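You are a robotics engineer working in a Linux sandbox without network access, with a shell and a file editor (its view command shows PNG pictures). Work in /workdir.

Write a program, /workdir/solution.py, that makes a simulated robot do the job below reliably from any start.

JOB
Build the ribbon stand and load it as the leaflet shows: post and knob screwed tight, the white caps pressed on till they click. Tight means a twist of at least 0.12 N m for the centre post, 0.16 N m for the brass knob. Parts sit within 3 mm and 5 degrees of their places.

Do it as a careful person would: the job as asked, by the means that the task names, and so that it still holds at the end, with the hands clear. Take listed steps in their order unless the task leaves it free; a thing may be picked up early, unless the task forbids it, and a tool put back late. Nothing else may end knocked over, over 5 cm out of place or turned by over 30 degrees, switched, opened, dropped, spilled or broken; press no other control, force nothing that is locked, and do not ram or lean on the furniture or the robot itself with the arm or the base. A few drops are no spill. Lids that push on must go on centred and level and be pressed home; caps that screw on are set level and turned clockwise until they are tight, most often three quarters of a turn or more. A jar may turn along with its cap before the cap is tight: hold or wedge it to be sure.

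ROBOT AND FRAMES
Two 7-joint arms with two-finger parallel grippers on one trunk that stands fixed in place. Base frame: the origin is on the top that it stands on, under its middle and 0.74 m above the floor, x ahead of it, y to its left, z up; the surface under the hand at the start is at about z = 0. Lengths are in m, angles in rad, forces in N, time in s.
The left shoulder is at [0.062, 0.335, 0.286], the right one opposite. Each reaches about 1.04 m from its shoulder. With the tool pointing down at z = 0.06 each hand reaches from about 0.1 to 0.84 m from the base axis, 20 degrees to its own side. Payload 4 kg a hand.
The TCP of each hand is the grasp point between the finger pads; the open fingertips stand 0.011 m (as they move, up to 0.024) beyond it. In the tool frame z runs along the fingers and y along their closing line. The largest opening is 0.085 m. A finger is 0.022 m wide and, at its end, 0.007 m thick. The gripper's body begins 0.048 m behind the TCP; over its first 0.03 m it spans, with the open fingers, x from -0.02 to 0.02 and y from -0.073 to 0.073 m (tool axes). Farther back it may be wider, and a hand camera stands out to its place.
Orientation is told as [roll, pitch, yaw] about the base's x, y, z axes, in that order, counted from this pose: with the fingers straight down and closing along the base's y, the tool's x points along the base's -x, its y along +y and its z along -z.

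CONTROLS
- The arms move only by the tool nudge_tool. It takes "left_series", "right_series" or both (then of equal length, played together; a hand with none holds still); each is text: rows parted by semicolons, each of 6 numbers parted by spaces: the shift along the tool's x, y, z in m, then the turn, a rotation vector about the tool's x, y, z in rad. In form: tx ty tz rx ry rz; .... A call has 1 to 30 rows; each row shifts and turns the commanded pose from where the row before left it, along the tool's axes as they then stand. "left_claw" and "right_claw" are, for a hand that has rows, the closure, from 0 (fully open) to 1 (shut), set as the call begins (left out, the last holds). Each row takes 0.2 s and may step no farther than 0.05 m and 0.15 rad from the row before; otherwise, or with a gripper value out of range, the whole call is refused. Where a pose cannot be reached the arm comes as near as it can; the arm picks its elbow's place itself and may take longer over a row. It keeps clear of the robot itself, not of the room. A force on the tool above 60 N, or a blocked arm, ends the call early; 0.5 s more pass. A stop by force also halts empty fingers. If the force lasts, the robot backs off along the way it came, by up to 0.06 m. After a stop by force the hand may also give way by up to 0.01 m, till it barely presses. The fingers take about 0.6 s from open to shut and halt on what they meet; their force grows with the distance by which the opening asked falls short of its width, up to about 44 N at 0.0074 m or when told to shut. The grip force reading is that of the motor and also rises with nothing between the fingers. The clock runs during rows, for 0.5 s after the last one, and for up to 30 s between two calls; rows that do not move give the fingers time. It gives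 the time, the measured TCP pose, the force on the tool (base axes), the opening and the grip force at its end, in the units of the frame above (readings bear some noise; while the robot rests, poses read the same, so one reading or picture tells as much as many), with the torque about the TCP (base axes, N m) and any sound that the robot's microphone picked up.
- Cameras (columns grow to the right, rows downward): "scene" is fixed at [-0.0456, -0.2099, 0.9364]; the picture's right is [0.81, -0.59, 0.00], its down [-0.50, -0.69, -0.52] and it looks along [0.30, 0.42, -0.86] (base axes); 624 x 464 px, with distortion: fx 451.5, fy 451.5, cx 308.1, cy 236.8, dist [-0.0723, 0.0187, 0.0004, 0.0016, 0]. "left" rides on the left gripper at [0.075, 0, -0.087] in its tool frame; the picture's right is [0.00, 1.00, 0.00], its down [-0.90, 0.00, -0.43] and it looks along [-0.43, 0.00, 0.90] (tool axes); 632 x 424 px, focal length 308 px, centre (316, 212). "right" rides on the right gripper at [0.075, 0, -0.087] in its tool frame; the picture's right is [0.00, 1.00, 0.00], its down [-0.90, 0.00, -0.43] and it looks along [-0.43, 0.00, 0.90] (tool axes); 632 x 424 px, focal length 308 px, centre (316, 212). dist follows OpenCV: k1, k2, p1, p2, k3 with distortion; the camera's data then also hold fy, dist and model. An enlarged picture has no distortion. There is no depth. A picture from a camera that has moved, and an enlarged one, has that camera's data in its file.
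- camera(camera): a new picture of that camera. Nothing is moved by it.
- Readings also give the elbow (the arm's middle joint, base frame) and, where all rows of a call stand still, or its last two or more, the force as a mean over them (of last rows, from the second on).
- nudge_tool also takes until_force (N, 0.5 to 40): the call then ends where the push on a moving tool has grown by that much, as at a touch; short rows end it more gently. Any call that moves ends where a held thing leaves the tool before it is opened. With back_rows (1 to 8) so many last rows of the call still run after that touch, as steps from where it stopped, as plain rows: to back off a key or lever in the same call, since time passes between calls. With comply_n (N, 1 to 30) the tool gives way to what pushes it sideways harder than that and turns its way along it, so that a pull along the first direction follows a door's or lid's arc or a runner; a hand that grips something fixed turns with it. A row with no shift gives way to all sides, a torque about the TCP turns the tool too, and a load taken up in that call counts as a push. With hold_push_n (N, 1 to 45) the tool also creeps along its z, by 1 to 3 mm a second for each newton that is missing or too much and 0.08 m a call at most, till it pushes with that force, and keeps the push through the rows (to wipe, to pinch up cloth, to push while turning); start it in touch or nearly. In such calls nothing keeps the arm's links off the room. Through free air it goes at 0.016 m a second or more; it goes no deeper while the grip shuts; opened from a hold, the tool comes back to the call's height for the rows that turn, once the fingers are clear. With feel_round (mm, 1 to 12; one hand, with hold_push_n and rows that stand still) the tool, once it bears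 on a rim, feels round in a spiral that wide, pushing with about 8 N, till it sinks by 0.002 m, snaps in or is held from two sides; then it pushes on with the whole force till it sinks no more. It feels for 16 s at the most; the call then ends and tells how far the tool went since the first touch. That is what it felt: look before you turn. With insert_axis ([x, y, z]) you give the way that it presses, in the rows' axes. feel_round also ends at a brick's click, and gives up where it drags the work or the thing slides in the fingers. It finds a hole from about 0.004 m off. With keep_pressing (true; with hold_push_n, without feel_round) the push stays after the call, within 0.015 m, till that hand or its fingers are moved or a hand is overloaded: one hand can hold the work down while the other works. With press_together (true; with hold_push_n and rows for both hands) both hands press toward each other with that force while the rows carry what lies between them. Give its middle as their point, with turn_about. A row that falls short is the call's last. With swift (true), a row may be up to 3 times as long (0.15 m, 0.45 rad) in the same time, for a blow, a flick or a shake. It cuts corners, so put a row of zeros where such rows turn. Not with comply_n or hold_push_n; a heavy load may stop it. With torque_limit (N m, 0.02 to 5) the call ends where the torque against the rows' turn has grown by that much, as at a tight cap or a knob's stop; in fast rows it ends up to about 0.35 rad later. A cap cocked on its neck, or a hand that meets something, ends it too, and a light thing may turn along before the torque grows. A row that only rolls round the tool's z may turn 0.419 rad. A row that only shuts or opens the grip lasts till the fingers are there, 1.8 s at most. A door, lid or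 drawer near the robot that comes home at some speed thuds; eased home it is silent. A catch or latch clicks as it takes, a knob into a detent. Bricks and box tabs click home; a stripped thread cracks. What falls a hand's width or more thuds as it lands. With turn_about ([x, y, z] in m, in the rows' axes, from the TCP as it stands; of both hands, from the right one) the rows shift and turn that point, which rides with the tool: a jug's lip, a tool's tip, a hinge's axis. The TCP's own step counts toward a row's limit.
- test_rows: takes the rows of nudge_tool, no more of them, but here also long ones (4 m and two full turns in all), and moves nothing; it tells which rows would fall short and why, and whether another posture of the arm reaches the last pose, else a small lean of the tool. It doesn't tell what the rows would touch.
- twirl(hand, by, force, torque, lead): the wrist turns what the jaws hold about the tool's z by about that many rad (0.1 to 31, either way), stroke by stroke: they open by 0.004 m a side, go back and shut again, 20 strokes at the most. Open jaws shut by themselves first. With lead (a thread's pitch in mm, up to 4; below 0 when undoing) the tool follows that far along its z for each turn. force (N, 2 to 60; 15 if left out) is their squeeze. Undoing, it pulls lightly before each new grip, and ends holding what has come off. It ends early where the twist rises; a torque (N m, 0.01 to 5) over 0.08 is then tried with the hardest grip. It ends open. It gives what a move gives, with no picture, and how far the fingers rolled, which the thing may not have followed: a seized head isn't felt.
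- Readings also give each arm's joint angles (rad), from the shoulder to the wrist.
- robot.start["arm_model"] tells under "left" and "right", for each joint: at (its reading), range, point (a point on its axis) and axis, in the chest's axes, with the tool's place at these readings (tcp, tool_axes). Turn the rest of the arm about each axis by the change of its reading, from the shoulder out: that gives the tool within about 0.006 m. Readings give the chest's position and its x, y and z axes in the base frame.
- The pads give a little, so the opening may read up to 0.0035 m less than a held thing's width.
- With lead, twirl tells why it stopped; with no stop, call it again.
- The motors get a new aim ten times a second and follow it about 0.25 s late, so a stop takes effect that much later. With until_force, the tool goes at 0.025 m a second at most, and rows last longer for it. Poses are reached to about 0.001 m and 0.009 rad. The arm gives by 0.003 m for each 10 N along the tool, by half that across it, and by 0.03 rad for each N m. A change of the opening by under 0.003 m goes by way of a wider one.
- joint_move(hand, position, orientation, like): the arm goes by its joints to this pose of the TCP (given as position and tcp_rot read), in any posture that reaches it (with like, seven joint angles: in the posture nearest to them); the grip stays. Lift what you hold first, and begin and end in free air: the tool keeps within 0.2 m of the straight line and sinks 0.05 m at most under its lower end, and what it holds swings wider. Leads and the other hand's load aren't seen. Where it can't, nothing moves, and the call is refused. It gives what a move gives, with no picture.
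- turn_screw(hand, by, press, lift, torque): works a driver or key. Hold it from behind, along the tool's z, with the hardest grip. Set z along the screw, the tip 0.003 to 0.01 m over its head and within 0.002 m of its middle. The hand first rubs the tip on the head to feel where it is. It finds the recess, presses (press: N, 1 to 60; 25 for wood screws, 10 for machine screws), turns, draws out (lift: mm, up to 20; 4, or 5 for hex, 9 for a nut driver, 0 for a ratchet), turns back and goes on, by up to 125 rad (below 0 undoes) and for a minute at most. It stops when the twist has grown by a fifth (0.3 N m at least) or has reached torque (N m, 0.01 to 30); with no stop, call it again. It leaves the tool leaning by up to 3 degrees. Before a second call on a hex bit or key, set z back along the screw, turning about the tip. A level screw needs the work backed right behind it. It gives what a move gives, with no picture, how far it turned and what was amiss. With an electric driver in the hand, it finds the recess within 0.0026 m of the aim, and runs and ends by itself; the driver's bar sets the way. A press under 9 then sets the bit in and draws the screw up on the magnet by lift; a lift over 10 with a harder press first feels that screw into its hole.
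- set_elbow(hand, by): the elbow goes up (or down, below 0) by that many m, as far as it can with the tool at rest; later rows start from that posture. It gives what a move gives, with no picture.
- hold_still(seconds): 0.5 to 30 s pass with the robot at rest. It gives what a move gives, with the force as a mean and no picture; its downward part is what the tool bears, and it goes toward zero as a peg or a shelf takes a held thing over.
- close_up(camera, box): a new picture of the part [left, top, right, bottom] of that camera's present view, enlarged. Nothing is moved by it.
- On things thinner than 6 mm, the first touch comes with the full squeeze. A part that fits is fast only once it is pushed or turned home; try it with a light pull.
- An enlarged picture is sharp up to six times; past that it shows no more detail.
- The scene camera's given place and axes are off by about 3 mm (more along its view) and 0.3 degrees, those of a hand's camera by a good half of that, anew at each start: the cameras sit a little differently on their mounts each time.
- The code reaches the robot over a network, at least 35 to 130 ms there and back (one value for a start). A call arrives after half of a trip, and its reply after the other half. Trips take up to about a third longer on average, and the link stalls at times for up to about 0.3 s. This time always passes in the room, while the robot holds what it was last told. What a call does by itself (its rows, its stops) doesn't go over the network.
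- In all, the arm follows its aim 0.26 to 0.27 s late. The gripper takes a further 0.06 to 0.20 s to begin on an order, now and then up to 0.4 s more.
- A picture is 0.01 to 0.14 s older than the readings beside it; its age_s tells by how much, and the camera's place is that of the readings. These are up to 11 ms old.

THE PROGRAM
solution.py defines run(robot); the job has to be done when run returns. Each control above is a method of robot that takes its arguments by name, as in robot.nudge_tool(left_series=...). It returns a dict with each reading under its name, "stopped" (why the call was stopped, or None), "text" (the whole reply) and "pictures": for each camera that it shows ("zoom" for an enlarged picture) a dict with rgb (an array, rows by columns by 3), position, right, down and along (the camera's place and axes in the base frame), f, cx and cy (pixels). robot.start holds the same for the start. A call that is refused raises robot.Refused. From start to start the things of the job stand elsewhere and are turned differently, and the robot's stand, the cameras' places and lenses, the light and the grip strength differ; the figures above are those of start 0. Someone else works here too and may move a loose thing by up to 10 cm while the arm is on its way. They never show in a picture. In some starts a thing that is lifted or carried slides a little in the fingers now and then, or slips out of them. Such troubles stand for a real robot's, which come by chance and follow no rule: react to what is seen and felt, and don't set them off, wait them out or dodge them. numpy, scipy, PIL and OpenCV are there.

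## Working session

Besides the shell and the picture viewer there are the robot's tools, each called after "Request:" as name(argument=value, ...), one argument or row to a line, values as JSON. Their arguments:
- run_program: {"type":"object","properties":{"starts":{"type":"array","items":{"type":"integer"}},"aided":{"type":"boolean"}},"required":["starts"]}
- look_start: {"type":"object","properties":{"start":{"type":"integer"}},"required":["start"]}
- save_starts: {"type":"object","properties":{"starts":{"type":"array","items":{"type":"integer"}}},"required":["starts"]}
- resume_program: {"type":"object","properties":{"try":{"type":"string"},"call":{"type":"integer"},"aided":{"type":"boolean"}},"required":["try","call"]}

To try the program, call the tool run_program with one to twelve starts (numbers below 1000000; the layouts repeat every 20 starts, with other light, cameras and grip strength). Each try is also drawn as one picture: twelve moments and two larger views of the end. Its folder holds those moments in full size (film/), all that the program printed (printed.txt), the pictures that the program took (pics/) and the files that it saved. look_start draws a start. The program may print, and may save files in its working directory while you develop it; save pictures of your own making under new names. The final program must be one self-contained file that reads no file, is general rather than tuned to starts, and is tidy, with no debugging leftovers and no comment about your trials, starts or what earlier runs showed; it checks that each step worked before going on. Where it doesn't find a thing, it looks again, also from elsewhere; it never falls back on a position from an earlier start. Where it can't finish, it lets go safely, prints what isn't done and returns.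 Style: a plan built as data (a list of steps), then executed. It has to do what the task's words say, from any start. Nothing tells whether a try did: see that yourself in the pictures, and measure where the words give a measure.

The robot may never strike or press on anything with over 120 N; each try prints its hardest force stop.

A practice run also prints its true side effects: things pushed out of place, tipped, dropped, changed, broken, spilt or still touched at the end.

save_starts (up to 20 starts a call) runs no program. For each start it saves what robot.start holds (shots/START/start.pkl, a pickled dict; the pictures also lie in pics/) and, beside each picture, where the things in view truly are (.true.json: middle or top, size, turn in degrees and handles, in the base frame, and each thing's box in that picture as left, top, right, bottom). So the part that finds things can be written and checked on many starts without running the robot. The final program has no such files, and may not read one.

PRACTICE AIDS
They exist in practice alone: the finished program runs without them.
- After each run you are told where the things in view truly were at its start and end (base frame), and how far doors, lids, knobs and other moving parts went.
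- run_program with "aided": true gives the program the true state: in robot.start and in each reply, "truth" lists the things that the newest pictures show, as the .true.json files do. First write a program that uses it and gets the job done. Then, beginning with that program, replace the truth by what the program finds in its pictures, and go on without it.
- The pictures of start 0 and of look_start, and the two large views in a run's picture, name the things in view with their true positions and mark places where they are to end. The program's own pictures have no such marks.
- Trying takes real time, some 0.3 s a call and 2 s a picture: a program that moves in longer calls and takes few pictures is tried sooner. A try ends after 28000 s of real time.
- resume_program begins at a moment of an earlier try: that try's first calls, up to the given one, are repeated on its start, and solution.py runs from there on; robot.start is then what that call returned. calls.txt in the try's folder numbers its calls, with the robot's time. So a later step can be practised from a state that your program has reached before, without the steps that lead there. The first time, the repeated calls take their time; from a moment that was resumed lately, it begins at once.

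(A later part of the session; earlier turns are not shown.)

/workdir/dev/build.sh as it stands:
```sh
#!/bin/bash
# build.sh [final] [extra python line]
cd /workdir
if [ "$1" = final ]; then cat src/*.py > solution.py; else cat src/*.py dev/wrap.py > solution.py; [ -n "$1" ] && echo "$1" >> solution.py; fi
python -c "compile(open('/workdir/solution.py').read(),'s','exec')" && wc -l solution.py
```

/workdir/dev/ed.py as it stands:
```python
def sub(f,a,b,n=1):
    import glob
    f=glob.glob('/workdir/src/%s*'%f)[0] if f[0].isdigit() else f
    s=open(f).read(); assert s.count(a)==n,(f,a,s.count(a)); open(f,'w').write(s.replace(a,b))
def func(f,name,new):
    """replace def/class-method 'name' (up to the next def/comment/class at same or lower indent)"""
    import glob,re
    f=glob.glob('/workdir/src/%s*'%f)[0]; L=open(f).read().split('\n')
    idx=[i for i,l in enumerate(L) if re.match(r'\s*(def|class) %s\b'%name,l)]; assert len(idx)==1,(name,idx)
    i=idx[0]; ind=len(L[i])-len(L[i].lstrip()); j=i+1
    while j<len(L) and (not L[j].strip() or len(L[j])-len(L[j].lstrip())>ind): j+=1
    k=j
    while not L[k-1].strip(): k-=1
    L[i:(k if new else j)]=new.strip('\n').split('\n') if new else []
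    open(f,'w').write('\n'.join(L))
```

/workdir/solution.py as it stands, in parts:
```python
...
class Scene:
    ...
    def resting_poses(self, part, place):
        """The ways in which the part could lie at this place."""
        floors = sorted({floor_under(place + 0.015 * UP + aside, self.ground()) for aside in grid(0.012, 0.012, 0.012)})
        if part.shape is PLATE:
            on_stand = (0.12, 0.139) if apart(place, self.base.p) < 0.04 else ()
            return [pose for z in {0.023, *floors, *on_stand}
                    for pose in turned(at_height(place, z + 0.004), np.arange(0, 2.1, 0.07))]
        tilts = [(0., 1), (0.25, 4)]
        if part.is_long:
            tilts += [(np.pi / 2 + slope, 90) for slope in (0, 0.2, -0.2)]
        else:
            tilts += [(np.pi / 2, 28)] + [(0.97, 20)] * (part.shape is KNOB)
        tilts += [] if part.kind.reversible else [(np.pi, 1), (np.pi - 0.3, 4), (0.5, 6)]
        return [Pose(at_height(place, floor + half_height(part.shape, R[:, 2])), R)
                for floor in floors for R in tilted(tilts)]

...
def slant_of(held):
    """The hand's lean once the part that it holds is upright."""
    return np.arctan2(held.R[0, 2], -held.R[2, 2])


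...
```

```bash
cd /workdir && cat src/55*
```

```text
# ---------------------------------------------------------------- choosing grasps

SPINS = np.arange(24) * np.pi / 12
LEANS = (0., 0.2, -0.2, 0.35, -0.35, 0.52, -0.52, 0.65, -0.65, 0.785, -0.785)
FINGER_ROOM = 0.011         # by how much the fingers open wider than a part


class Grasp(NamedTuple):
    cost: float
    arm: Arm
    pose: Pose              # of the hand
    held: Pose              # of the part, in the tool's frame
    put_down: float = None  # the tilt at which the part must be put down for a better grasp


def slant_of(held):
    """The hand's lean once the part that it holds is upright."""
    return np.arctan2(held.R[0, 2], -held.R[2, 2])


def opening_for(part):
    return round(part.kind.width + FINGER_ROOM, 3)


def hand_on(part, lying, R, height, aside, floor, put_down):
    """The pose of a hand with axes R on the part, the part's pose in it, and the length that the pads hold.

    It grips at that height above the part's foot, that far aside along the tool's x, and stays above the floor.
    """
    shape, axis = part.shape, lying.R[:, 2]
    grip = lying.world([0.027 * (shape is PLATE), 0, height - shape.height / 2])
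    squaring = turn(np.cross(R[:, 1], axis) * (axis @ R[:, 1]))
    squared = Pose(grip + squaring @ (lying.p - grip), squaring @ lying.R)
    floors = [(UP, floor + 0.002)]
    if put_down is not None:
        up = R @ attitude(0., slant_of(Pose(grip, R.T @ squared.R)) + put_down)[2]
        floors.append((up, squared.p @ up - half_height(shape, up @ squared.R) + 0.001))
    tip = grip + R @ [aside, 0, 0.007]
    for up, level in floors:
        tip = tip + up * max(0, level + 0.011 * abs(R[:, 0] @ up) - tip @ up)
    stout = shape.levels[shape.radii > 0.85 * shape.radius] - squared.local(grip)[2]
    x, _, z = Pose(tip, R).local(grip + np.arange(stout.min(), stout.max(), 0.0005)[:, None] * squared.R[:, 2]).T
    pose = Pose(tip - fingertip(part.kind.width) * R[:, 2], R)
    return pose, pose.inverse().carrying(squared), 0.0005 * ((np.abs(x) < 0.011) & (z < 0)).sum()


def edged_in(pose, balls, blocks):
    """(cost, pose) of an open hand, off centre where need be: the fingers centre a part as they close."""
    for cost, aside in ((0., 0.), (0.5, 0.003), (0.5, -0.003)):
        moved = pose.shifted(aside * pose.R[:, 1])
        cost += crowding(moved, balls, blocks)
        if cost < np.inf:
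            break
    return cost, moved


def grasps(arm, part, blocks, put_down=None):
    """The ways to take the part so that it can be mounted, or else be put down at that tilt."""
    axis, found = part.pose.R[:, 2], []
    floors = sorted({0., MAT_TOP, floor_under(part.pose.p, blocks)})
    if part.is_long and abs(axis[2]) < 0.5:
        places = [(height, 0.) for height in (part.kind.grip, 0.075, 0.05, 0.095, 0.03, 0.01)]
    else:
        places = [(part.kind.grip, aside) for aside in (0., 0.005, -0.005) + (0.009, -0.009) * int(abs(axis[2]) < 0.5)]
    if part.shape is PLATE:
        arms = [Pose(part.pose.p, part.pose.R @ turn(UP * a)) for a in RING_HEADINGS.values()]
        ways = [(lying, heading_of(lying.R[:, 0]) + flip) for lying in arms for flip in (0, np.pi)]
    else:
        ends_up = [part.pose, part.pose.overturned()][:1 + part.kind.reversible]
        ways = [(lying, heading_of(axis) + spin) for lying in ends_up for spin in SPINS]
    for lying, heading in ways:
        axis = lying.R[:, 2]
        tilt = np.arctan2(-axis @ toward(heading), axis[2])
        askew = abs(axis @ toward(heading + np.pi / 2))
        for lean in (tilt, *LEANS[int(abs(tilt) < 0.05):]):
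            lean = lean * (abs(lean) > 0.05)
            after = abs(wrapped(lean - tilt + (put_down or 0)))
            if askew > 0.5 or abs(lean) > 0.8 or after > (part.kind.slant if put_down is None else 0.85):
                continue
            for (height, aside), floor in product(places, floors):
                pose, held, hold = hand_on(part, lying, attitude(heading, lean), height, aside, floor, put_down)
                cost = arm.strain(pose) + arm.strain(pose.shifted(0.05 * UP)) if hold > 0.0035 else np.inf
                if cost < np.inf:
                    tightness, pose = edged_in(pose, hand_balls(opening_for(part)), blocks)
                    cost += tightness
                if cost < np.inf:
                    failed = [bad.R[:, 1] for bad in part.spoilt if apart(bad.p, pose.p) < 0.02]
                    cost += (0.5 * (abs(lean) + after) + 5 * max(0, askew - 0.04) + 60 * max(0, 0.012 - hold)
                             + 0.04 * abs(wrapped(heading - arm.pose.heading)) + 60 * abs(aside)
                             + sum(2 * (pose.R[:, 1] @ closing) ** 6 for closing in failed))
                    found.append(Grasp(cost, arm, pose, held, put_down))
                    break
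    return sorted(found, key=lambda grasp: grasp.cost)


def best_placing(arm, part, held, targets, rise, blocks, heading):
    """(cost, hand's pose) for the easiest of the part's target poses, each given with a cost of its own."""
    best = np.inf, None
    for cost, target in targets:
        pose = target.carrying(held.inverse())
        cost += 0.04 * abs(wrapped(pose.heading - heading))
        if cost < best[0]:
            cost += arm.strain(pose) + arm.strain(pose.shifted(rise * UP))
        if cost < best[0]:
            cost += crowding(pose, hand_balls(opening_for(part)), blocks)
        if cost < best[0]:
            best = cost, pose
    return best
```

```bash
cd /workdir && cat src/60* src/65*
```

```text
# ---------------------------------------------------------------- getting about and looking

BASE_SEEN = 0.06            # the support that is needed for the base, which its load partly hides
LYING_CLARITY = 0.65        # the share of a lying post's or peg's edges that a picture usually shows


class Looker:
    """Moves the hands about the table, one at a time, and finds things with their cameras."""

    def __init__(self, robot):
        self.arms = self.left, self.right = Arm(robot, 'left'), Arm(robot, 'right')
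        self.scene = Scene([arm.shoulder for arm in self.arms])
        self.middle = (self.left.pose.p[1] + self.right.pose.p[1]) / 2      # the y of the workplace
        self.arm = None         # the arm at work; the other one is at rest

    def blocks(self, arm, without=None):
        """All that is in this arm's way, including the other arm's resting hand and forearm."""
        other = self.right if arm is self.left else self.left
        hand = other.rest(self.middle).p
        span = (hand - other.shoulder) / 2
        forearm = Block(*(hand - span)[:2], 2., 0.05, heading_of(span), np.hypot(*span[:2]))
        return np.r_[self.scene.blocks(without), [Block(*hand[:2], 2., 0.11), forearm]]

    def use(self, arm):
        """Hands the work over to this arm, or to none; the arm that had it goes to rest."""
        if self.arm not in (arm, None):
            self.travel(self.arm.rest(self.middle))
        self.arm = arm

    def travel(self, goal, width=None):
        """Moves clear of everything; the fingers narrow to width before the move, or widen to it afterwards."""
        arm = self.arm
        sag = 0. if arm.part is None else 0.2 * arm.part.shape.height       # how far a held part may slide down
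        routes = (arm.route(goal, self.blocks(arm, arm.part), room) for room in (CLEARANCE + sag, CLEARANCE / 2))
        route = next((route for route in routes if route is not None), None)
        if route is None:
            raise NoWay('there is no free way for the hand')
        if width is not None and width < arm.width - 0.002:
            arm.set_fingers(width)
            return self.travel(goal)
        arm.trail.append(arm.pose)
        arm.swing_along(route, goal)
        if width is not None and width > arm.width + 0.002:
            arm.set_fingers(width)

    def back_out(self):
        """Goes back the way that the hand came, for as long as it has no free way to its rest."""
        arm = self.arm
        for pose in arm.trail[:-12:-1]:
            if arm.route(arm.rest(self.middle), self.blocks(arm), CLEARANCE / 2) is not None:
                break
            with suppress(NoWay):
                self.travel(pose)

    def viewpoints(self, arm, point, depth, earlier=(), heading=None):
        """Yields (cost, pose) for an open hand that sees the point from that depth, and from a new side."""
        heading = arm.pose.heading if heading is None else heading
        blocks, hiding, options = self.blocks(arm), self.sight_blocks(arm, point), []
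        for spin, lean, x, y, back in product(wrapped(SPINS[::2]), (0, 0.4, -0.4), (0.01, 0.06), (0.07, -0.07),
                                              (0, 0.05, 0.1, 0.15)):
            R = attitude(heading + spin, lean)
            pose = Pose(point - R @ [x, y, depth + back], R)
            way = unit(pose.world(CAMERA.p) - point)
            alike = sum(max(0, way @ unit(picture.camera.p - point) - 0.8) for picture in earlier)
            options.append((0.2 * abs(spin) + 0.5 * abs(lean) + 4 * back + 6 * alike + 3 * max(0, 0.8 - way[2])
                            + 0.3 * np.linalg.norm(pose.p - arm.reading('position')) + (pose.p[0] < MAST[0]), pose))
        for cost, pose in sorted(options, key=lambda option: option[0]):
            if (pose.p[2] <= HIGHEST and arm.strain(pose) < np.inf
                    and gaps(pose, hand_balls(OPEN), blocks).min() > 0.025
                    and in_sight(pose.world(CAMERA.p), point + 0.005 * UP, hiding)):
                yield cost, pose

    def sight_blocks(self, arm, point):
        """What could hide a thing at this point, grown so that all of a small thing stays in view."""
        blocks = self.blocks(arm)
        away = distances(at_height(point, 0), blocks)[0]
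        blocks[:, 3] += np.clip(away - 0.015, 0, 0.012)
        return blocks[away > 0.002]

    def choose_eye(self, point, depth):
        """Changes to the other arm where that sees the point much better."""
        def cost(arm):
            return next(self.viewpoints(arm, point, depth), [np.inf])[0] + 0.4 * (arm is not self.arm)

        if cost(self.arm) > 0.7:
            self.use(min(sorted(self.arms, key=lambda arm: arm is not self.arm), key=cost))

    def go_and_see(self, point, depth, earlier=(), heading=None):
        failed = []
        untried = (pose for _, pose in self.viewpoints(self.arm, point, depth, earlier, heading)
                   if not any(np.allclose(pose.R, bad.R) and apart(pose.p, bad.p) < 0.05 for bad in failed))
        for pose in islice(untried, 8):
            with suppress(NoWay):
                self.travel(pose, OPEN)
                return
            failed.append(pose)
        raise NoWay('the place cannot be seen')

    # -- the workplace

    def sweep(self, middle, x):
        """Pictures of the whole table from above; both arms end at rest."""
        pictures = []
        for arm in (self.right, self.left):
            for count in range(4):
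                y = middle + 0.14 * (arm.sign * count - (arm is self.right))
                pose = Pose(np.array([x, y, HIGHEST]), attitude(np.pi / 2))
                if arm.strain(pose) < np.inf:
                    arm.swing_to(pose)
                    pictures.append(arm.look())
            arm.swing_to(arm.rest(self.middle))
        return pictures

    def survey(self):
        pictures = []
        for x, offset in ((0.32, 0.), (0.38, -0.04), (0.26, 0.05)):
            pictures += self.sweep(self.middle + offset, x)
            for arm in self.arms:
                arm.lens.balance([picture for picture in pictures if picture.lens is arm.lens])
            try:
                self.scene.find_fixtures(pictures, [TopView(picture) for picture in pictures])
                break
            except Mishap as mishap:
                print(f'Looking again, as {mishap}.')
        else:
            raise Mishap('the workplace was not recognised')
        self.middle = self.scene.base.p[1]
        for arm in (self.right, self.left):
            self.use(arm)
            self.calibrate()
        views, truer = [TopView(picture) for picture in pictures], Scene([arm.shoulder for arm in self.arms])
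        with suppress(Mishap):      # with the cameras calibrated, the same pictures tell the places more exactly
            truer.find_fixtures(pictures, views)
            truer.base, self.scene = self.scene.base, truer
        self.scene.find_parts(pictures, views)
        self.scene.find_clutter(views)

    def take_stock(self):
        """Makes sure of the parts that were not seen, or are hard to tell, from high up."""
        for part in self.scene.parts:
            if part.pose is None or part.shape is CAP:
                with suppress(Mishap):
                    self.locate(part)

    def calibrate(self):
        """Learns how the camera sits on the hand, and just where the base is, from all round the base."""
        arm, rough, pictures = self.arm, self.scene.base, []
        outward = heading_of(rough.p - arm.shoulder)
        for spin, depth in ((-2.2, 0.09), (-0.8, 0.2), (0.6, 0.09), (2., 0.17)):
            self.go_and_see(rough.p, depth, pictures, outward - arm.sign * spin)
            pictures.append(arm.look())

        def base_for(x):
            arm.lens.error = Pose(0.002 * x[:3], turn(0.004 * x[3:6]))
            return Pose(rough.p + [*0.005 * x[6:8], 0], turn(UP * 0.02 * x[8]) @ rough.R)

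        def misfits(x):
            return np.concatenate([0.3 * x] + [o.misfit(base_for(x), *e) / 0.0003 for o, e in zip(outlines, edges)])

        x = np.zeros(9)
        poses = [best_fit(BASE, [rough], [p], grid(0.001, 0.007, 0.007, 0.004), 0.0007, FLAT_SLACK).pose
                 for p in pictures]
        for reach in (0.001, 0.001, 0.0007):
            outlines = [Outline(BASE, pose, picture) for pose, picture in zip(poses, pictures)]
            edges = [outline.nearest_edges(reach) for outline in outlines]
            x = least_squares(misfits, x, loss='soft_l1').x
            poses = [base_for(x)] * len(pictures)
        self.scene.base = base_for(x)

    def check_base(self):
        """Follows the base, which stands loose, from a hand that is over it."""
        base = self.scene.base
        picture = self.arm.zoom(circle(BASE_RADIUS, base.p), 0.005)
        near = best_fit(BASE, [base], [picture], grid(0.001, 0.004, 0.004), 0.0007, LEVEL_SLACK)
        if near.support > BASE_SEEN:
            slight = apart(near.pose.world(BASE.points), base.world(BASE.points)).max() < 0.002
            self.scene.move_base(base.part_way(near.pose, 0.4 if slight else 1.))     # a slight change is partly noise
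        else:
            guesses = turned(base.p, heading_of(base.R[:, 0]) + np.arange(-1, 1.01, 0.08))
            far = best_fit(BASE, guesses, [self.arm.look()], grid(0.004, 0.11, 0.11), 0.002, LEVEL_SLACK)
            if far.support > max(BASE_SEEN, near.support + 2 * BASE_SEEN):
                self.scene.move_base(far.pose)

    # -- single parts

    def inspect(self, part, guesses, spread):
        """The part's pose near these guesses, from close pictures, and how clearly it shows (about 1 if it is there).

        It is seen from two sides, and from up to four where that leaves doubt.
        """
        point, pictures, shape = guesses[0].p, [], part.shape
        depth = 0.06 + max(shape.height / 2, shape.radius) + spread
        ends = np.concatenate([part.ends(guess) for guess in guesses])
        step, keep = (0.004, 12) if spread > 0.02 else (0.002, 40 if shape.radius < 0.02 else 6)

        def view():
            self.go_and_see(point, depth, pictures)
            pictures.append(self.arm.zoom(ends, shape.radius + spread + 0.005))

        self.choose_eye(point, depth)
        view()
        for views in (2, 3, 4):
            view()
            fit = best_fit(shape, guesses, pictures, grid(step, spread, spread), step / 2, FREE_SLACK, keep=keep)
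            if views > 2 and shape is not PLATE:
                askew = best_fit(shape, [Pose(fit.pose.p, R) for R in ALL_TILTS], pictures,
                                 grid(0.002, 0.006, 0.006, 0.008), 0.001, FREE_SLACK, keep=keep)
                fit = max(fit, askew, key=lambda f: f.support)
            if part.is_long and not fit.pose.stands:    # a lying rod fits nearly as well slid along, or end for end
                slid = np.outer(np.arange(-0.05, 0.051, 0.001), fit.pose.R[:, 2])
                fit = best_fit(shape, [fit.pose, fit.pose.overturned()], pictures, slid, 0.0007, FREE_SLACK)
                if np.mean([sample(p.tint(part.colour), p.pixels(part.core(fit.pose))[None]) for p in pictures]) < 0.4:
                    return fit.pose, 0.                 # only a straight line, such as the mat's border
            pose, _, share = refined(shape, fit.pose, pictures, FREE_SLACK, 0.001)
            clarity = share / (LYING_CLARITY if part.is_long and not pose.stands else part.kind.clarity)
            if not 0.4 < clarity < 0.85 - 0.1 * (views - 2):
                break
        return pose.overturned() if part.kind.reversible and pose.R[2, 2] < 0 else pose, clarity

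    def measure(self, part, guesses, spread=0.012, needed=0.5):
        """Looks closely for the part near these guesses; tells whether it is there."""
        pose, clarity = self.inspect(part, guesses, spread)
        twins = [twin.pose for twin in self.scene.parts if twin is not part and twin.shape is part.shape]
        taken = any(twin is not None and np.linalg.norm(twin.p - pose.p) < 0.012 for twin in twins)
        part.pose = pose if clarity >= needed and not taken else None
        return part.pose is not None

    def locate(self, part):
        """Finds the part: where it is thought to be, then round there, then all over the table."""
        if part.pose is not None:
            part.last_seen = part.pose.p
            standing = part.is_long and part.pose.stands
            if self.measure(part, [part.pose] + ([] if standing else self.scene.resting_poses(part, part.pose.p))):
                return
        if not self.search(part, 0.7 if part.setbacks % 3 < 2 else 0.55):
            raise Mishap(f'the {part.name} was not found')

    def search(self, part, needed):
        def spread(guess):
            return 0.045 if part.is_long and not guess.stands else 0.018

        def is_new(guesses):
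            return all(np.linalg.norm(guesses[0].p - guess.p) > 0.6 * spread(guess) for guess in tried)

        scene, tried = self.scene, []
        last_seen = at_height(scene.base.p if part.last_seen is None else part.last_seen, 0.02)
        around = last_seen + 0.1 * toward(np.arange(3) * 2.1 + part.setbacks)
        areas = [np.array([x, self.middle + y, 0.02]) for x in (0.15, 0.45) for y in np.arange(-0.55, 0.4, 0.18)]
        for area in [last_seen, *around, *sorted(areas, key=lambda a: apart(a, last_seen))]:
            with suppress(NoWay):
                self.choose_eye(area, 0.2)
                self.go_and_see(area, 0.2)
                for guesses in islice(filter(is_new, scene.leads(part, self.arm.look(), area)), 2 + part.is_long):
                    tried.append(guesses[0])
                    if self.measure(part, guesses, spread(guesses[0]), needed):
                        return True
        return False


# ---------------------------------------------------------------- handling parts

ATTEMPTS = 9
AWKWARD = 4.8               # the cost of a grasp above which a detour is considered
PUSH = 0.04                 # how far a hand goes to push a part free
GRIP_SLACK = np.array([0.001, 0.0005, 0.0004, 0.015, 0.02, 0.02])      # along and about the tool's axes
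SLIDE_SLACK = np.array([0.001, 0.0003, 0.002, 0.01, 0.05, 0.02])


class Handler(Looker):
    """Picks parts up, stands them upright and lets go of them."""

    def seat(self, step, part):
        """The part's pose when mounted."""
        return self.scene.base.carrying(Pose(SEATS[step.seat] + UP * (step.foot + part.shape.height / 2), np.eye(3)))

    def mounting(self, arm, step, part, held, heading):
        """(cost, pose) of the hand that has the part on its seat, or as near as the peg lets it."""
        seat = self.seat(step, part)
        if part.shape is PLATE:
            spins = heading_of(seat.R[:, 0]) + SPINS[::8]
        else:
            spins = heading_of(attitude(heading, slant_of(held)) @ held.R[:, 0]) + SPINS
        targets = [(0., pose) for pose in turned(seat.p, spins)]
        if part.is_roll:
            lift = step.entry - step.foot - part.shape.height / 2 - held.p[2] - 0.042
            targets += [(1.5, pose) for pose in turned(seat.p + UP * lift, spins) if lift > 0]
        return best_placing(arm, part, held, targets, step.entry - step.foot + 0.015, self.blocks(arm, part), heading)

    def putting_down(self, arm, part, held, tilt, heading):
        """(cost, pose) of the hand that rests the part, at that tilt, on a free spot of the mat."""
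        blocks, R = self.blocks(arm, part), attitude(0., slant_of(held) + tilt) @ held.R
        spots = self.scene.mat.world(grid(0.04, 0.08, 0.32)) * [1, 1, 0] + UP * MAT_TOP
        raised = blocks[blocks[:, 2] > 0.015]
        room = distances(spots, raised).min(1)
        costs = 0.1 / room.clip(0.001, 0.15) + np.abs(apart(spots, arm.shoulder) - 0.42)

        def retaking(lying):
            """A cost for taking it up again from about there, leaning toward its foot if it is on its side."""
            if abs(R[2, 2]) > 0.9:
                return 0.
            for flip, lean in ((0., -0.785), (np.pi, 0.785)):
                hand = Pose(lying.p + 0.03 * UP, attitude(heading_of(lying.R[:, 2]) + flip, lean))
                if all(arm.strain(hand.shifted(aside)) < np.inf for aside in 0.05 * toward(SPINS[::6])):
                    gap = gaps(hand, hand_balls(opening_for(part)), raised).min()
                    return 30 * max(0, 0.05 - gap) if gap > 0 else np.inf
            return np.inf

        places = [(costs[i], Pose(spots[i] + UP * half_height(part.shape, R[:, 2]), turn(UP * spin) @ R))
                  for i in costs.argsort()[:12] for spin in SPINS[::2]]
        places = [(cost + retaking(lying), lying) for cost, lying in places
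                  if distances(np.linspace(*part.ends(lying), 7), raised).min() > part.shape.radius + 0.005]
        targets = [(cost + 500 * drop, lying.shifted((0.001 + drop) * UP))
                   for cost, lying in places for drop in (0., 0.003, 0.01)]
        return best_placing(arm, part, held, targets, 0.04, blocks, heading)

    def choose_grasp(self, step, part, awkward):
        """The easiest grasp that mounts the part or, if all are that awkward, that puts it down for a better one."""
        upside_down, best = part.pose.R[2, 2] < -0.5, Grasp(np.inf, None, None, None)
        for detours, tilts in enumerate(([None], [0.], [np.pi / 2, -np.pi / 2], [np.pi] * int(upside_down))):
            for arm, tilt in product(sorted(self.arms, key=lambda arm: arm is not self.arm), tilts):
                delay, slants = 1.5 * detours + 0.5 * (arm is not self.arm), set()
                for grasp in grasps(arm, part, self.blocks(arm, part), tilt) if delay < best.cost else []:
                    slant = round(slant_of(grasp.held), 1), part.shape is PLATE and grasp.held.p[0] > 0
                    if grasp.cost + delay < best.cost and slant not in slants:
                        slants.add(slant)
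                        cost, _ = (self.mounting(arm, step, part, grasp.held, grasp.pose.heading) if tilt is None else
                                   self.putting_down(arm, part, grasp.held, tilt, grasp.pose.heading))
                        best = min(best, grasp._replace(cost=grasp.cost + delay + cost), key=lambda g: g.cost)
            if best.cost < awkward + 1.5 * detours:
                break
        return best if best.cost < np.inf else None

    def push_free(self, part):
        """Pushes a part that the fingers cannot get round out into the open, with a shut hand."""
        axis, options = part.pose.R[:, 2], []
        low = part.pose.p[2] - half_height(part.shape, axis) + 0.004
        for arm, way in product(self.arms, toward(heading_of(axis) + SPINS[::2])):
            blocks = self.blocks(arm, part)
            before, *after = (gaps(part.pose.shifted(way * PUSH * share), part.balls(ORIGIN),
                                   blocks[blocks[:, 2] > low]).min() for share in (0, 0.5, 1))
            if min(after) < min(before - 0.001, 0.003):
                continue
            behind = at_height(part.pose.p - way * (half_height(part.shape, way @ part.pose.R) + 0.019), low)
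            for spin, lean in product(SPINS[::6], LEANS):
                R = attitude(heading_of(way) + spin, lean)
                poses = [Pose(behind + 0.011 * abs(lean) * UP - fingertip(0.) * R[:, 2] + shift, R)
                         for shift in (0.03 * UP, 0 * UP, way * PUSH)]
                cost = sum(arm.strain(pose) + crowding(pose, hand_balls(0.), blocks) for pose in poses)
                options.append((cost + abs(lean) - 100 * min(after[-1], 0.03), arm, poses))
        cost, arm, poses = min(options, key=lambda option: option[0], default=(np.inf, None, None))
        if cost == np.inf:
            raise Mishap(f'the hands cannot get at the {part.name}')
        self.use(arm)
        self.travel(poses[0], 0.)
        if not arm.lower(0.03, 4., 0.003):
            arm.feel(poses[2].p - poses[1].p, 6., 0.002)
            part.pose = part.pose.shifted(0.75 * at_height(arm.pose.p - poses[1].p, 0))
            arm.shift(0.1 * (poses[1].p - arm.pose.p))
        self.withdraw(part)

    def pick_up(self, part, grasp):
        self.use(grasp.arm)
        arm, spoilt = self.arm, part.spoilt
        part.spoilt += (grasp.pose,)
        over = part.block().top + 0.018 - grasp.pose.world([0, 0, fingertip(part.kind.width)])[2]
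        self.travel(grasp.pose.shifted(UP * over), opening_for(part))
        picture = arm.zoom(part.ends(part.pose), part.shape.radius + 0.01)
        still = refined(part.shape, part.pose, [picture], LEVEL_SLACK, 0.0015)
        if still.share < 0.42 * part.kind.clarity or apart(still.pose.p, part.pose.p) > 0.0025:
            part.spoilt = spoilt if part.setbacks < 2 else part.spoilt
            raise Mishap(f'the {part.name} is no longer where it was seen')
        if arm.lower(arm.pose.p[2] - grasp.pose.p[2] - 0.003, 5., 0.004):
            raise Mishap(f'a finger met something beside the {part.name}')
        arm.settle(grasp.pose)
        arm.set_fingers(0.)
        if not -0.005 < arm.width - part.kind.width < 0.003:
            raise Mishap(f'the fingers did not close squarely on the {part.name}')
        arm.part = part
        arm.held = arm.taken = grasp.held.shifted((grasp.pose.p - arm.pose.p) @ arm.pose.R * [1, 0, 1])
        self.lift_clear()
        part.spoilt = ()

    def foot(self):
        """Where the lowest point of the held part is, under the middle of its foot."""
        part, pose = self.arm.part, self.arm.pose.carrying(self.arm.held)
        return at_height(part.ends(pose)[0], pose.p[2] - half_height(part.shape, pose.R[:, 2]))

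    def lift_clear(self):
        """Lifts the held part straight off, or out of, whatever is under it."""
        blocks, foot = self.blocks(self.arm, self.arm.part), self.foot()
        beneath = (distances(at_height(foot, 0), blocks)[0] < 0.001) & (blocks[:, 2] < 0.16)
        self.arm.shift(UP * max(0., blocks[beneath, 2].max() + 0.015 - foot[2]))

    def check_grip(self):
        """Measures how the part sits in the fingers, where it may have sunk or swung; tells whether that is clear."""
        arm, part, shape = self.arm, self.arm.part, self.arm.part.shape
        size = max(shape.height / 2, min(shape.radius, 0.03))
        expected, pads, axes = arm.pose.carrying(arm.taken), arm.pose.world([0, 0, 0.01]), arm.pose.R
        picture = arm.zoom(part.ends(expected), shape.radius + 0.008 + 0.3 * size)
        for ring in RING_HEADINGS if shape is PEG else ():      # a hole in the base looks like a peg's end
            picture.hide(self.scene.base.world(circle(0.008, SEATS[ring])))
        swung = [Pose(pads + R @ (expected.p - pads) - 0.4 * size * UP, R @ expected.R)
                 for R in turn(np.outer(np.arange(-0.6, 0.61, 0.0012 / size), axes[:, 1]))]
        still = best_fit(shape, [expected], [picture], grid(0.0004, 0.0012, 0.0008, 0.0008) @ axes.T, 0.0005,
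                         GRIP_SLACK, axes)
        sunk, astray = (best_fit(shape, swung, [picture], shifts, 0.0007, SLIDE_SLACK, axes, keep=10) for shifts in
                        (grid(0.0008, z=0.5 * size), grid(0.0015, 0.3 * size, 0, 0.5 * size) @ axes.T))

        def merit(entry):
            fit, doubt = entry
            return fit.share - doubt - 0.1 * np.linalg.norm(part.ends(fit.pose)[0] - part.ends(expected)[0]) / size

        still = still._replace(pose=expected.part_way(still.pose, 0.25 if part.is_long else 0.5))
        fit, _ = max((still, 0.), (sunk, 0.06), (astray, 0.1), key=merit)
        arm.held = arm.pose.inverse().carrying(fit.pose)
        if fit is not still:
            arm.taken = arm.held
        return fit.share > (0.15 if shape is CAP else 0.5 * part.kind.clarity)

    def let_go(self):
        arm, part = self.arm, self.arm.part
        part.pose = arm.pose.carrying(arm.held)
        arm.part = arm.held = None
        arm.set_fingers(opening_for(part))

    def withdraw(self, part):
        """Raises the open fingers until they are above the part."""
        arm = self.arm
        arm.shift(UP * (part.block().top + 0.02 - arm.pose.world([0, 0, fingertip(arm.width)])[2]))

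    def put_down(self, wish=0.):
        """Rests the held part on the mat, at the wished tilt if that is possible."""
        arm, part = self.arm, self.arm.part
        self.check_grip()
        poses = (self.putting_down(arm, part, arm.held, tilt, arm.pose.heading)[1]
                 for tilt in (wish, 0., np.pi / 2, -np.pi / 2, np.pi))
        pose = next((pose for pose in poses if pose is not None), None)
        if pose is None:
            raise Mishap('there is no free spot on the mat')
        self.travel(pose.shifted(0.02 * UP))
        arm.lower(0.035, 2.5, 0.0012)
        self.let_go()
        self.withdraw(part)

    def fetch(self, step, part):
        """Ends with the located part in a hand, held so that it can be mounted."""
        for awkward in AWKWARD + 1.5 * np.arange(ATTEMPTS):     # each detour makes it less choosy
            grasp = self.choose_grasp(step, part, awkward)
            if grasp is None and part.shape is CAP:     # as long as it is wide, it can be moved by its ends instead
                part.pose = Pose(part.pose.p, turn(UP * np.pi / 2) @ part.pose.R)
                grasp = self.choose_grasp(step, part, awkward)
            if grasp is None:
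                self.push_free(part)
            else:
                self.pick_up(part, grasp)
                if grasp.put_down is None:
                    return
                self.put_down(grasp.put_down)
            self.locate(part)
        raise Mishap(f'the {part.name} could not be stood upright')

    def free_hand(self):
        """After a mishap: puts down what the hand holds, or else opens and raises it."""
        arm = self.arm
        with suppress(Mishap):
            arm.call('hold_still', seconds=1.)      # shows whether the part is still there
        if arm.part is not None:
            self.lift_clear()
            self.put_down()
        else:
            if arm.reading('grip_force') > 3:
                arm.set_fingers(min(OPEN, arm.width + FINGER_ROOM))
            arm.shift(UP * np.clip(HIGHEST - arm.pose.p[2], 0, 0.07))
            self.back_out()
```

```bash
cd /workdir && cat src/70* src/27* src/00*
```

```text
# ---------------------------------------------------------------- doing the job

def likeliest(misses):
    """The offset from a seat at which a part is most likely to go in, after misses at these offsets."""
    offsets = grid(0.0003, 0.004, 0.004)
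    chance = np.exp(-apart(offsets, 0 * UP) / 0.001)
    for miss in misses:
        chance *= 1 - 0.85 * np.exp(-(apart(offsets, miss) / 0.0011) ** 4)
    return offsets[chance.argmax()]


class Job(Handler):
    def lined_up(self, step, height):
        """The hand's pose that has the held part's foot at this height over its seat, and the lowest such height."""
        arm = self.arm
        _, seated = self.mounting(arm, step, arm.part, arm.held, arm.pose.heading)
        if seated is None:
            raise Mishap(f'the {arm.part.name} sits too crooked in the fingers')
        lowest = arm.part.ends(seated.carrying(arm.held))[0, 2]
        return seated.shifted(UP * (height - lowest)), lowest

    def centre(self, step, height, offset=0.):
        arm = self.arm
        arm.settle(self.lined_up(step, height)[0].shifted(offset), arm.part.ends(arm.held)[0])

    def descend(self, step, short_by, offset):
        """Lowers the held part, by touch; tells whether its foot came within short_by of its end."""
        entry = BASE_TOP + step.entry
        _, lowest = self.lined_up(step, entry)
        all_the_way = lowest < BASE_TOP + step.foot + 0.001
        self.centre(step, entry + 0.004, offset)
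        for _ in range(6):
            height = self.foot()[2]
            if height > lowest + 0.03:
                self.arm.lower(min(0.045, height - lowest - 0.005), 3., 0.003)
            else:
                if not self.arm.lower(height - lowest + 0.006 * all_the_way, 3.) and all_the_way:
                    raise Mishap(f'the {self.arm.part.name} met nothing where its seat should be')
                if self.foot()[2] < lowest + short_by:
                    return True
            if self.foot()[2] > entry - 0.0045:
                break
            self.centre(step, self.foot()[2] + 0.001)
        return False

    def engage(self, step, short_by):
        """Brings the held part onto its seat, feeling round for it if need be."""
        arm, part, entry, misses = self.arm, self.arm.part, BASE_TOP + step.entry, []
        self.travel(self.lined_up(step, entry + 0.02)[0])
        for _ in range(4):
            self.check_base()
            if not self.check_grip():
                raise Mishap(f'it is not clear how the {part.name} sits in the fingers')
            above, _ = self.lined_up(step, entry + 0.02)
            if apart(above.p, arm.pose.p) > 0.006 or abs(wrapped(above.heading - arm.pose.heading)) > 0.1:
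                self.travel(above)
            for _ in range(1 if part.shape is PLATE else 3):
                if self.descend(step, short_by, likeliest(misses)):
                    return
                misses.append(self.foot() - self.seat(step, part).p)
                arm.shift(UP * max(0.004, entry + 0.004 - self.foot()[2]))
                if self.foot()[2] > entry + 0.008:      # it met something early, so it has sunk in the fingers
                    break
            self.lift_clear()
        raise Mishap(f'the {part.name} does not go onto its seat')

    def is_set_on(self, step, part):
        """Whether the part is on its seat, even if not yet home."""
        return (apart(part.pose.p, self.seat(step, part).p) < 0.005 and part.pose.R[2, 2] > 0.97
                and BASE_TOP + step.foot - 0.004 < part.ends(part.pose)[0, 2] < BASE_TOP + step.entry - 0.002)

    def reach_over(self, part, place, height, width):
        """Brings an empty hand straight down over a part that is set on, until its fingertips are at that height."""
        place = at_height(place, height + fingertip(width))
        poses = [Pose(place, attitude(self.arm.pose.heading + spin)) for spin in sorted(wrapped(SPINS), key=abs)]
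        blocks = self.blocks(self.arm, part)
        pose = min(poses, key=lambda pose: self.arm.strain(pose) + crowding(pose, hand_balls(width), blocks))
        self.travel(pose.shifted(UP * max(0.01, part.block().top + 0.015 - height)), width)
        if self.arm.lower(self.arm.pose.p[2] - place[2] - 0.002, 5., 0.003):
            raise Mishap(f'a finger met something beside the {part.name}')
        self.arm.settle(pose)

    # -- the ways of mounting that PLAN names

    def slide_home(self, step, part):
        self.fetch(step, part)
        self.engage(step, 0.005)
        if part.is_roll and apart(self.foot(), self.seat(step, part).p) > 0.0008:
            self.centre(step, self.foot()[2] + 0.001)
        self.let_go()
        self.withdraw(part)

    def click_on(self, step, part):
        if not self.is_set_on(step, part):
            self.left.clicked = self.right.clicked = False
            self.fetch(step, part)
            self.engage(step, 0.006)
            self.let_go()
            self.withdraw(part)
        for depth, force in ((0.018, 14.), (0.022, 20.)):
            if not (self.left.clicked or self.right.clicked):
                self.reach_over(part, part.pose.p, part.block().top + 0.005, 0.)
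                self.arm.lower(depth, force, 0.001)
                self.withdraw(part)
        if not (self.left.clicked or self.right.clicked):
            print(f'No click was heard from the {part.name}, so only its height tells whether it is home.')

    def screw_on(self, step, part):
        if not self.is_set_on(step, part):
            self.fetch(step, part)
            self.engage(step, step.entry - step.foot - 0.0028)
            self.let_go()
            self.withdraw(part)
            self.locate(part)
            if not self.is_set_on(step, part):
                raise Mishap(f'the {part.name} did not stay on its thread')
        self.reach_over(part, self.scene.base.p, part.ends(part.pose)[0, 2] + part.kind.grip - 0.007, opening_for(part))
        arm, stopped = self.arm, None
        for _ in range(4):
            stopped = stopped or arm.twirl(31., step.torque)
        if 'rose to the torque' not in str(stopped):
            raise Mishap(f'the {part.name} did not come tight ({stopped})')
        for by in step.snug:
            arm.snug(by)
        self.withdraw(part)

    # -- steps

    def confirm(self, step, part):
        """Looks whether the part sits in its place."""
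        seat = part.pose = self.seat(step, part)
        if not self.measure(part, [seat], 0.005):
            part.pose = seat
            raise Mishap(f'the {part.name} is not seen in its place')
        off = part.pose.p - seat.p
        aside = 0.0018 if part.is_roll else 0.005       # all but the rolls are centred by their seats
        if np.hypot(*off[:2]) > aside or abs(off[2]) > 0.0022 or part.pose.R[2, 2] < np.cos(0.08):
            raise Mishap(f'the {part.name} does not sit right')
        part.mounted = True

    def carry_out(self, step):
        alike = [p for p in self.scene.parts if p.name == f'{step.colour} {step.kind}' and not p.mounted]
        for attempt in range(ATTEMPTS + len(alike)):
            part = min(alike, key=lambda p: (p.pose is None or not self.is_set_on(step, p), p.setbacks // 2))
            try:
                if attempt:
                    self.free_hand()
                    self.choose_eye(self.scene.base.p, 0.2)
                    self.go_and_see(self.scene.base.p, 0.2)
                    self.check_base()
                self.locate(part)
                getattr(self, step.how)(step, part)
                self.confirm(step, part)
                return
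            except Exception as mishap:     # whatever went wrong, the step starts again with a fresh look
                part.setbacks += 1
                print(f'Setback: {mishap}.')
        raise Mishap(f'the {part.name} could not be mounted')

    def give_up(self):
        """Lets go safely of whatever the hand holds."""
        with suppress(Mishap):
            self.free_hand()
        with suppress(Mishap):
            if self.arm.part is not None:
                part = self.arm.part
                self.arm.lower(self.foot()[2], 2.5, 0.003)
                self.let_go()
                self.withdraw(part)


def run(robot):
    job, steps = Job(robot), list(PLAN)
    try:
        job.survey()
        job.take_stock()
        while steps:
            job.carry_out(steps[0])
            steps.pop(0)
        print('The ribbon stand is built and loaded.')
    except Exception as mishap:
        print(f'Stopping, as {mishap}. Not mounted: ' + ', '.join(f'{step.colour} {step.kind}' for step in steps) + '.')
        if job.arm is not None:
            job.give_up()
    with suppress(Mishap):
        job.use(None)
# ---------------------------------------------------------------- the plan

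class Kind(NamedTuple):
    shape: object
    width: float            # where it is gripped
    grip: float             # height of the grip above its foot
    slant: float            # how far off its axis the hand may hold it for mounting
    clarity: float          # the share of its edges that a picture usually shows
    reversible: bool = False


KINDS = {'post': Kind(POST, 0.022, 0.055, 0.06, 0.55),
         'peg': Kind(PEG, 0.012, 0.080, 0.85, 0.4),
         'spool': Kind(SPOOL, 0.054, 0.019, 0.7, 0.6, True),
         'tape': Kind(TAPE, 0.048, 0.019, 0.7, 0.6, True),
         'bobbin': Kind(BOBBIN, 0.043, 0.019, 0.7, 0.55, True),
         'plate': Kind(PLATE, 0.028, 0.008, 0.1, 0.55, True),
         'knob': Kind(KNOB, 0.030, 0.014, 0.06, 0.55),
         'cap': Kind(CAP, 0.020, 0.010, 0.55, 0.52)}


class Step(NamedTuple):
    how: str                # the method of Job that mounts the part
    colour: str
    kind: str
    seat: str               # the middle of the base, or one of its coloured rings
    entry: float            # height above the base at which the part's foot meets what it goes on or into
    foot: float             # height above the base at which its foot ends
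    torque: float = 0.      # the twist, in N m, that must be reached
    snug: tuple = ()        # the slow turns that it then gets at most, to the end of its thread


PLAN = [
    Step('screw_on', 'brown', 'post', 'middle', 0.012, 0.000, torque=0.15, snug=(0.44,)),
    Step('slide_home', 'wood', 'peg', 'green', 0.000, -0.020),
    Step('slide_home', 'wood', 'peg', 'blue', 0.000, -0.020),
    Step('slide_home', 'wood', 'peg', 'red', 0.000, -0.020),
    Step('slide_home', 'green', 'bobbin', 'green', 0.106, 0.000),
    Step('slide_home', 'blue', 'tape', 'blue', 0.106, 0.000),
    Step('slide_home', 'red', 'spool', 'red', 0.106, 0.000),
    Step('slide_home', 'orange', 'bobbin', 'green', 0.106, 0.026),
    Step('slide_home', 'yellow', 'tape', 'blue', 0.106, 0.026),
    Step('slide_home', 'pink', 'spool', 'red', 0.106, 0.026),
    Step('slide_home', 'cream', 'bobbin', 'green', 0.106, 0.052),
    Step('slide_home', 'teal', 'tape', 'blue', 0.106, 0.052),
    Step('slide_home', 'purple', 'spool', 'red', 0.106, 0.052),
    Step('slide_home', 'brown', 'plate', 'middle', 0.106, 0.084),
    Step('screw_on', 'brass', 'knob', 'middle', 0.105, 0.092, torque=0.21, snug=(0.16, 0.16)),
    Step('click_on', 'white', 'cap', 'green', 0.106, 0.095),
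    Step('click_on', 'white', 'cap', 'blue', 0.106, 0.095),
    Step('click_on', 'white', 'cap', 'red', 0.106, 0.095),
]
THREAD_PITCH = 1.25         # mm a turn


class Mishap(Exception):
    """A step did not go as meant; it can be tried again."""


class NoWay(Mishap):
    """The hand cannot get to a place; it has touched nothing."""


"""Builds the ribbon stand and loads it as its leaflet shows.

PLAN lists the steps. For each, the hand cameras find the part, a hand fetches it (standing it
upright first if need be) and mounts it by touch, and a last look confirms that it sits right.
Lengths are in metres, angles in radians, forces in newtons.
"""
from contextlib import suppress
from dataclasses import dataclass
from functools import cached_property, lru_cache
from itertools import islice, product
from typing import NamedTuple

import cv2
import numpy as np
from scipy.optimize import least_squares
from scipy.sparse.csgraph import dijkstra
from scipy.spatial.transform import Rotation
```

```bash
cd /workdir && cat > tmp/e.py <<'EOF'
exec(open('dev/ed.py').read())
sub('45', "for slope in (0, 0.2, -0.2)]", "for slope in (0, 0.2, -0.2, 0.4, -0.4)]")
sub('55', """    if part.is_long and abs(axis[2]) < 0.5:
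        places = [(height, 0.) for height in (part.kind.grip, 0.075, 0.05, 0.095, 0.03, 0.01)]""",
"""    fallen_rod = part.is_long and abs(axis[2]) < 0.5
    if fallen_rod:
        places = [(height, 0.) for height in (part.kind.grip, 0.075, 0.05, 0.095, 0.03, 0.01)]""")
sub('55', """                    cost += (0.5 * (abs(lean) + after)""", """                    end_on = fallen_rod and put_down is None and slant_of(held) > 0.4       # to the hand's camera
                    cost += (0.5 * (abs(lean) + after)""")
sub('55', """ + 60 * abs(aside)
""", """ + 60 * abs(aside) + 1.5 * end_on
""")
EOF
python tmp/e.py && dev/build.sh final && python dev/undef.py | grep -v "unused local"; cp solution.py final_v31.py; rm -rf src_v31; cp -r src src_v31; diff final_v30.py final_v31.py | head -220; awk 'length>120' solution.py
```

```text
1824 solution.py
unused globals {'run'}
unused methods set()
long lines []
88a89,92
>     def stands(self):
>         return abs(self.R[2, 2]) > 0.85
> 
>     @property
382a387,389
>     def tint(self, colour):
>         return likeness(self.rgb / self.lens.grey, colour) * self.clear
> 
612a620,625
>     def core(self, pose):
>         """Points well within its outline."""
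>         if self.shape is PLATE:
>             return pose.world([share * SEATS[ring] for ring in RING_HEADINGS for share in (0.25, 0.5, 0.75)])
>         return np.linspace(*self.ends(pose), 12)[1:9]
> 
637a651
> WORTH_A_LOOK = 0.015        # the support from which an outline is looked at more closely
751c765,766
<             return [pose for z in {0.023, *floors}
---
>             on_stand = (0.12, 0.139) if apart(place, self.base.p) < 0.04 else ()
>             return [pose for z in {0.023, *floors, *on_stand}
755c770
<             tilts += [(np.pi / 2 + slope, 90) for slope in (0, 0.2, -0.2)]
---
>             tilts += [(np.pi / 2 + slope, 90) for slope in (0, 0.2, -0.2, 0.4, -0.4)]
761a777,803
>     def leads(self, part, picture, area):
>         """For each place in the picture where the part may be, the likeliest first, the poses that it may have."""
>         if part.colour in ('brown', 'wood'):        # like the base and the rack, so its outline has to tell
>             return ([pose] + [guess for guess in self.resting_poses(part, pose.p) if guess.stands == pose.stands]
>                     for pose in self.outlined(part, picture, area))
>         places = self.sightings([TopView(picture)], part.colour, part.shape.radius)
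>         return (self.resting_poses(part, place) for place in places)
> 
>     def outlined(self, part, picture, area):
>         """Poses round this area at which the picture shows both the part's colour and its outline, the best first."""
>         for other in self.parts:
>             if other.is_long and other.pose is not None:
>                 picture.hide(other.balls(other.pose)[:, :3])
>         tint = picture.tint(part.colour)
>         shifts, rough = grid(0.003, 0.018, 0.018), []
>         for spot in area + grid(0.039, 0.16, 0.16):
>             for guess in self.resting_poses(part, spot) if distances(spot, [self.table]).item() < 0 else ():
>                 tinted = shifts[sample(tint, picture.pixels(part.core(guess) + shifts[:, None])).mean(1) > 0.5]
>                 if len(tinted):
>                     support = Outline(part.shape, guess, picture).support(tinted, 0.0015)
>                     rough.append((support.max(), guess.shifted(tinted[support.argmax()])))
>         poses = [pose for _, pose in sorted(rough, key=lambda entry: -entry[0])]
>         upright = [pose for pose in poses[60:] if abs(pose.R[2, 2]) > 0.99]
>         fits = [refined(part.shape, pose, [picture], FREE_SLACK, 0.003) for pose in poses[:60] + upright[:20]]
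>         fits.sort(key=lambda fit: -fit.support - 0.02 * fit.pose.stands)    # from above, little shows of what stands
>         return [fit.pose for fit in fits if fit.support > WORTH_A_LOOK]
> 
807a850
>         self.trail = []                     # the poses from which it has set out so far
1068c1111,1112
<     if part.is_long and abs(axis[2]) < 0.5:
---
>     fallen_rod = part.is_long and abs(axis[2]) < 0.5
>     if fallen_rod:
1094a1139
>                     end_on = fallen_rod and put_down is None and slant_of(held) > 0.4       # to the hand's camera
1096c1141
<                              + 0.04 * abs(wrapped(heading - arm.pose.heading)) + 60 * abs(aside)
---
>                              + 0.04 * abs(wrapped(heading - arm.pose.heading)) + 60 * abs(aside) + 1.5 * end_on
1157a1203
>         arm.trail.append(arm.pose)
1161a1208,1216
>     def back_out(self):
>         """Goes back the way that the hand came, for as long as it has no free way to its rest."""
>         arm = self.arm
>         for pose in arm.trail[:-12:-1]:
>             if arm.route(arm.rest(self.middle), self.blocks(arm), CLEARANCE / 2) is not None:
>                 break
>             with suppress(NoWay):
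>                 self.travel(pose)
> 
1315a1371,1375
>             if part.is_long and not fit.pose.stands:    # a lying rod fits nearly as well slid along, or end for end
>                 slid = np.outer(np.arange(-0.05, 0.051, 0.001), fit.pose.R[:, 2])
>                 fit = best_fit(shape, [fit.pose, fit.pose.overturned()], pictures, slid, 0.0007, FREE_SLACK)
>                 if np.mean([sample(p.tint(part.colour), p.pixels(part.core(fit.pose))[None]) for p in pictures]) < 0.4:
>                     return fit.pose, 0.                 # only a straight line, such as the mat's border
1317c1377
<             clarity = share / (LYING_CLARITY if part.is_long and pose.R[2, 2] < 0.9 else part.kind.clarity)
---
>             clarity = share / (LYING_CLARITY if part.is_long and not pose.stands else part.kind.clarity)
1334c1394
<             standing = part.is_long and part.pose.R[2, 2] > 0.9
---
>             standing = part.is_long and part.pose.stands
1340a1401,1406
>         def spread(guess):
>             return 0.045 if part.is_long and not guess.stands else 0.018
> 
>         def is_new(guesses):
>             return all(np.linalg.norm(guesses[0].p - guess.p) > 0.6 * spread(guess) for guess in tried)
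> 
1349,1353c1415,1418
<                 for place in scene.sightings([TopView(self.arm.look())], part.colour, min(part.shape.radius, 0.03))[:2]:
<                     if all(apart(place, other) > 0.01 + 0.03 * part.is_long for other in tried):
<                         tried.append(place)
<                         if self.measure(part, scene.resting_poses(part, place), 0.018 + 0.042 * part.is_long, needed):
<                             return True
---
>                 for guesses in islice(filter(is_new, scene.leads(part, self.arm.look(), area)), 2 + part.is_long):
>                     tried.append(guesses[0])
>                     if self.measure(part, guesses, spread(guesses[0]), needed):
>                         return True
1406,1408c1471,1473
<                   for i in costs.argsort()[:12] for spin in SPINS[::2]
<                   if room[i] > part.shape.radius + np.hypot(*R[:2, 2]) * part.shape.height / 2 + 0.005]
<         places = [(cost + retaking(lying), lying) for cost, lying in places]
---
>                   for i in costs.argsort()[:12] for spin in SPINS[::2]]
>         places = [(cost + retaking(lying), lying) for cost, lying in places
>                   if distances(np.linspace(*part.ends(lying), 7), raised).min() > part.shape.radius + 0.005]
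1570a1636
>             self.back_out()
```

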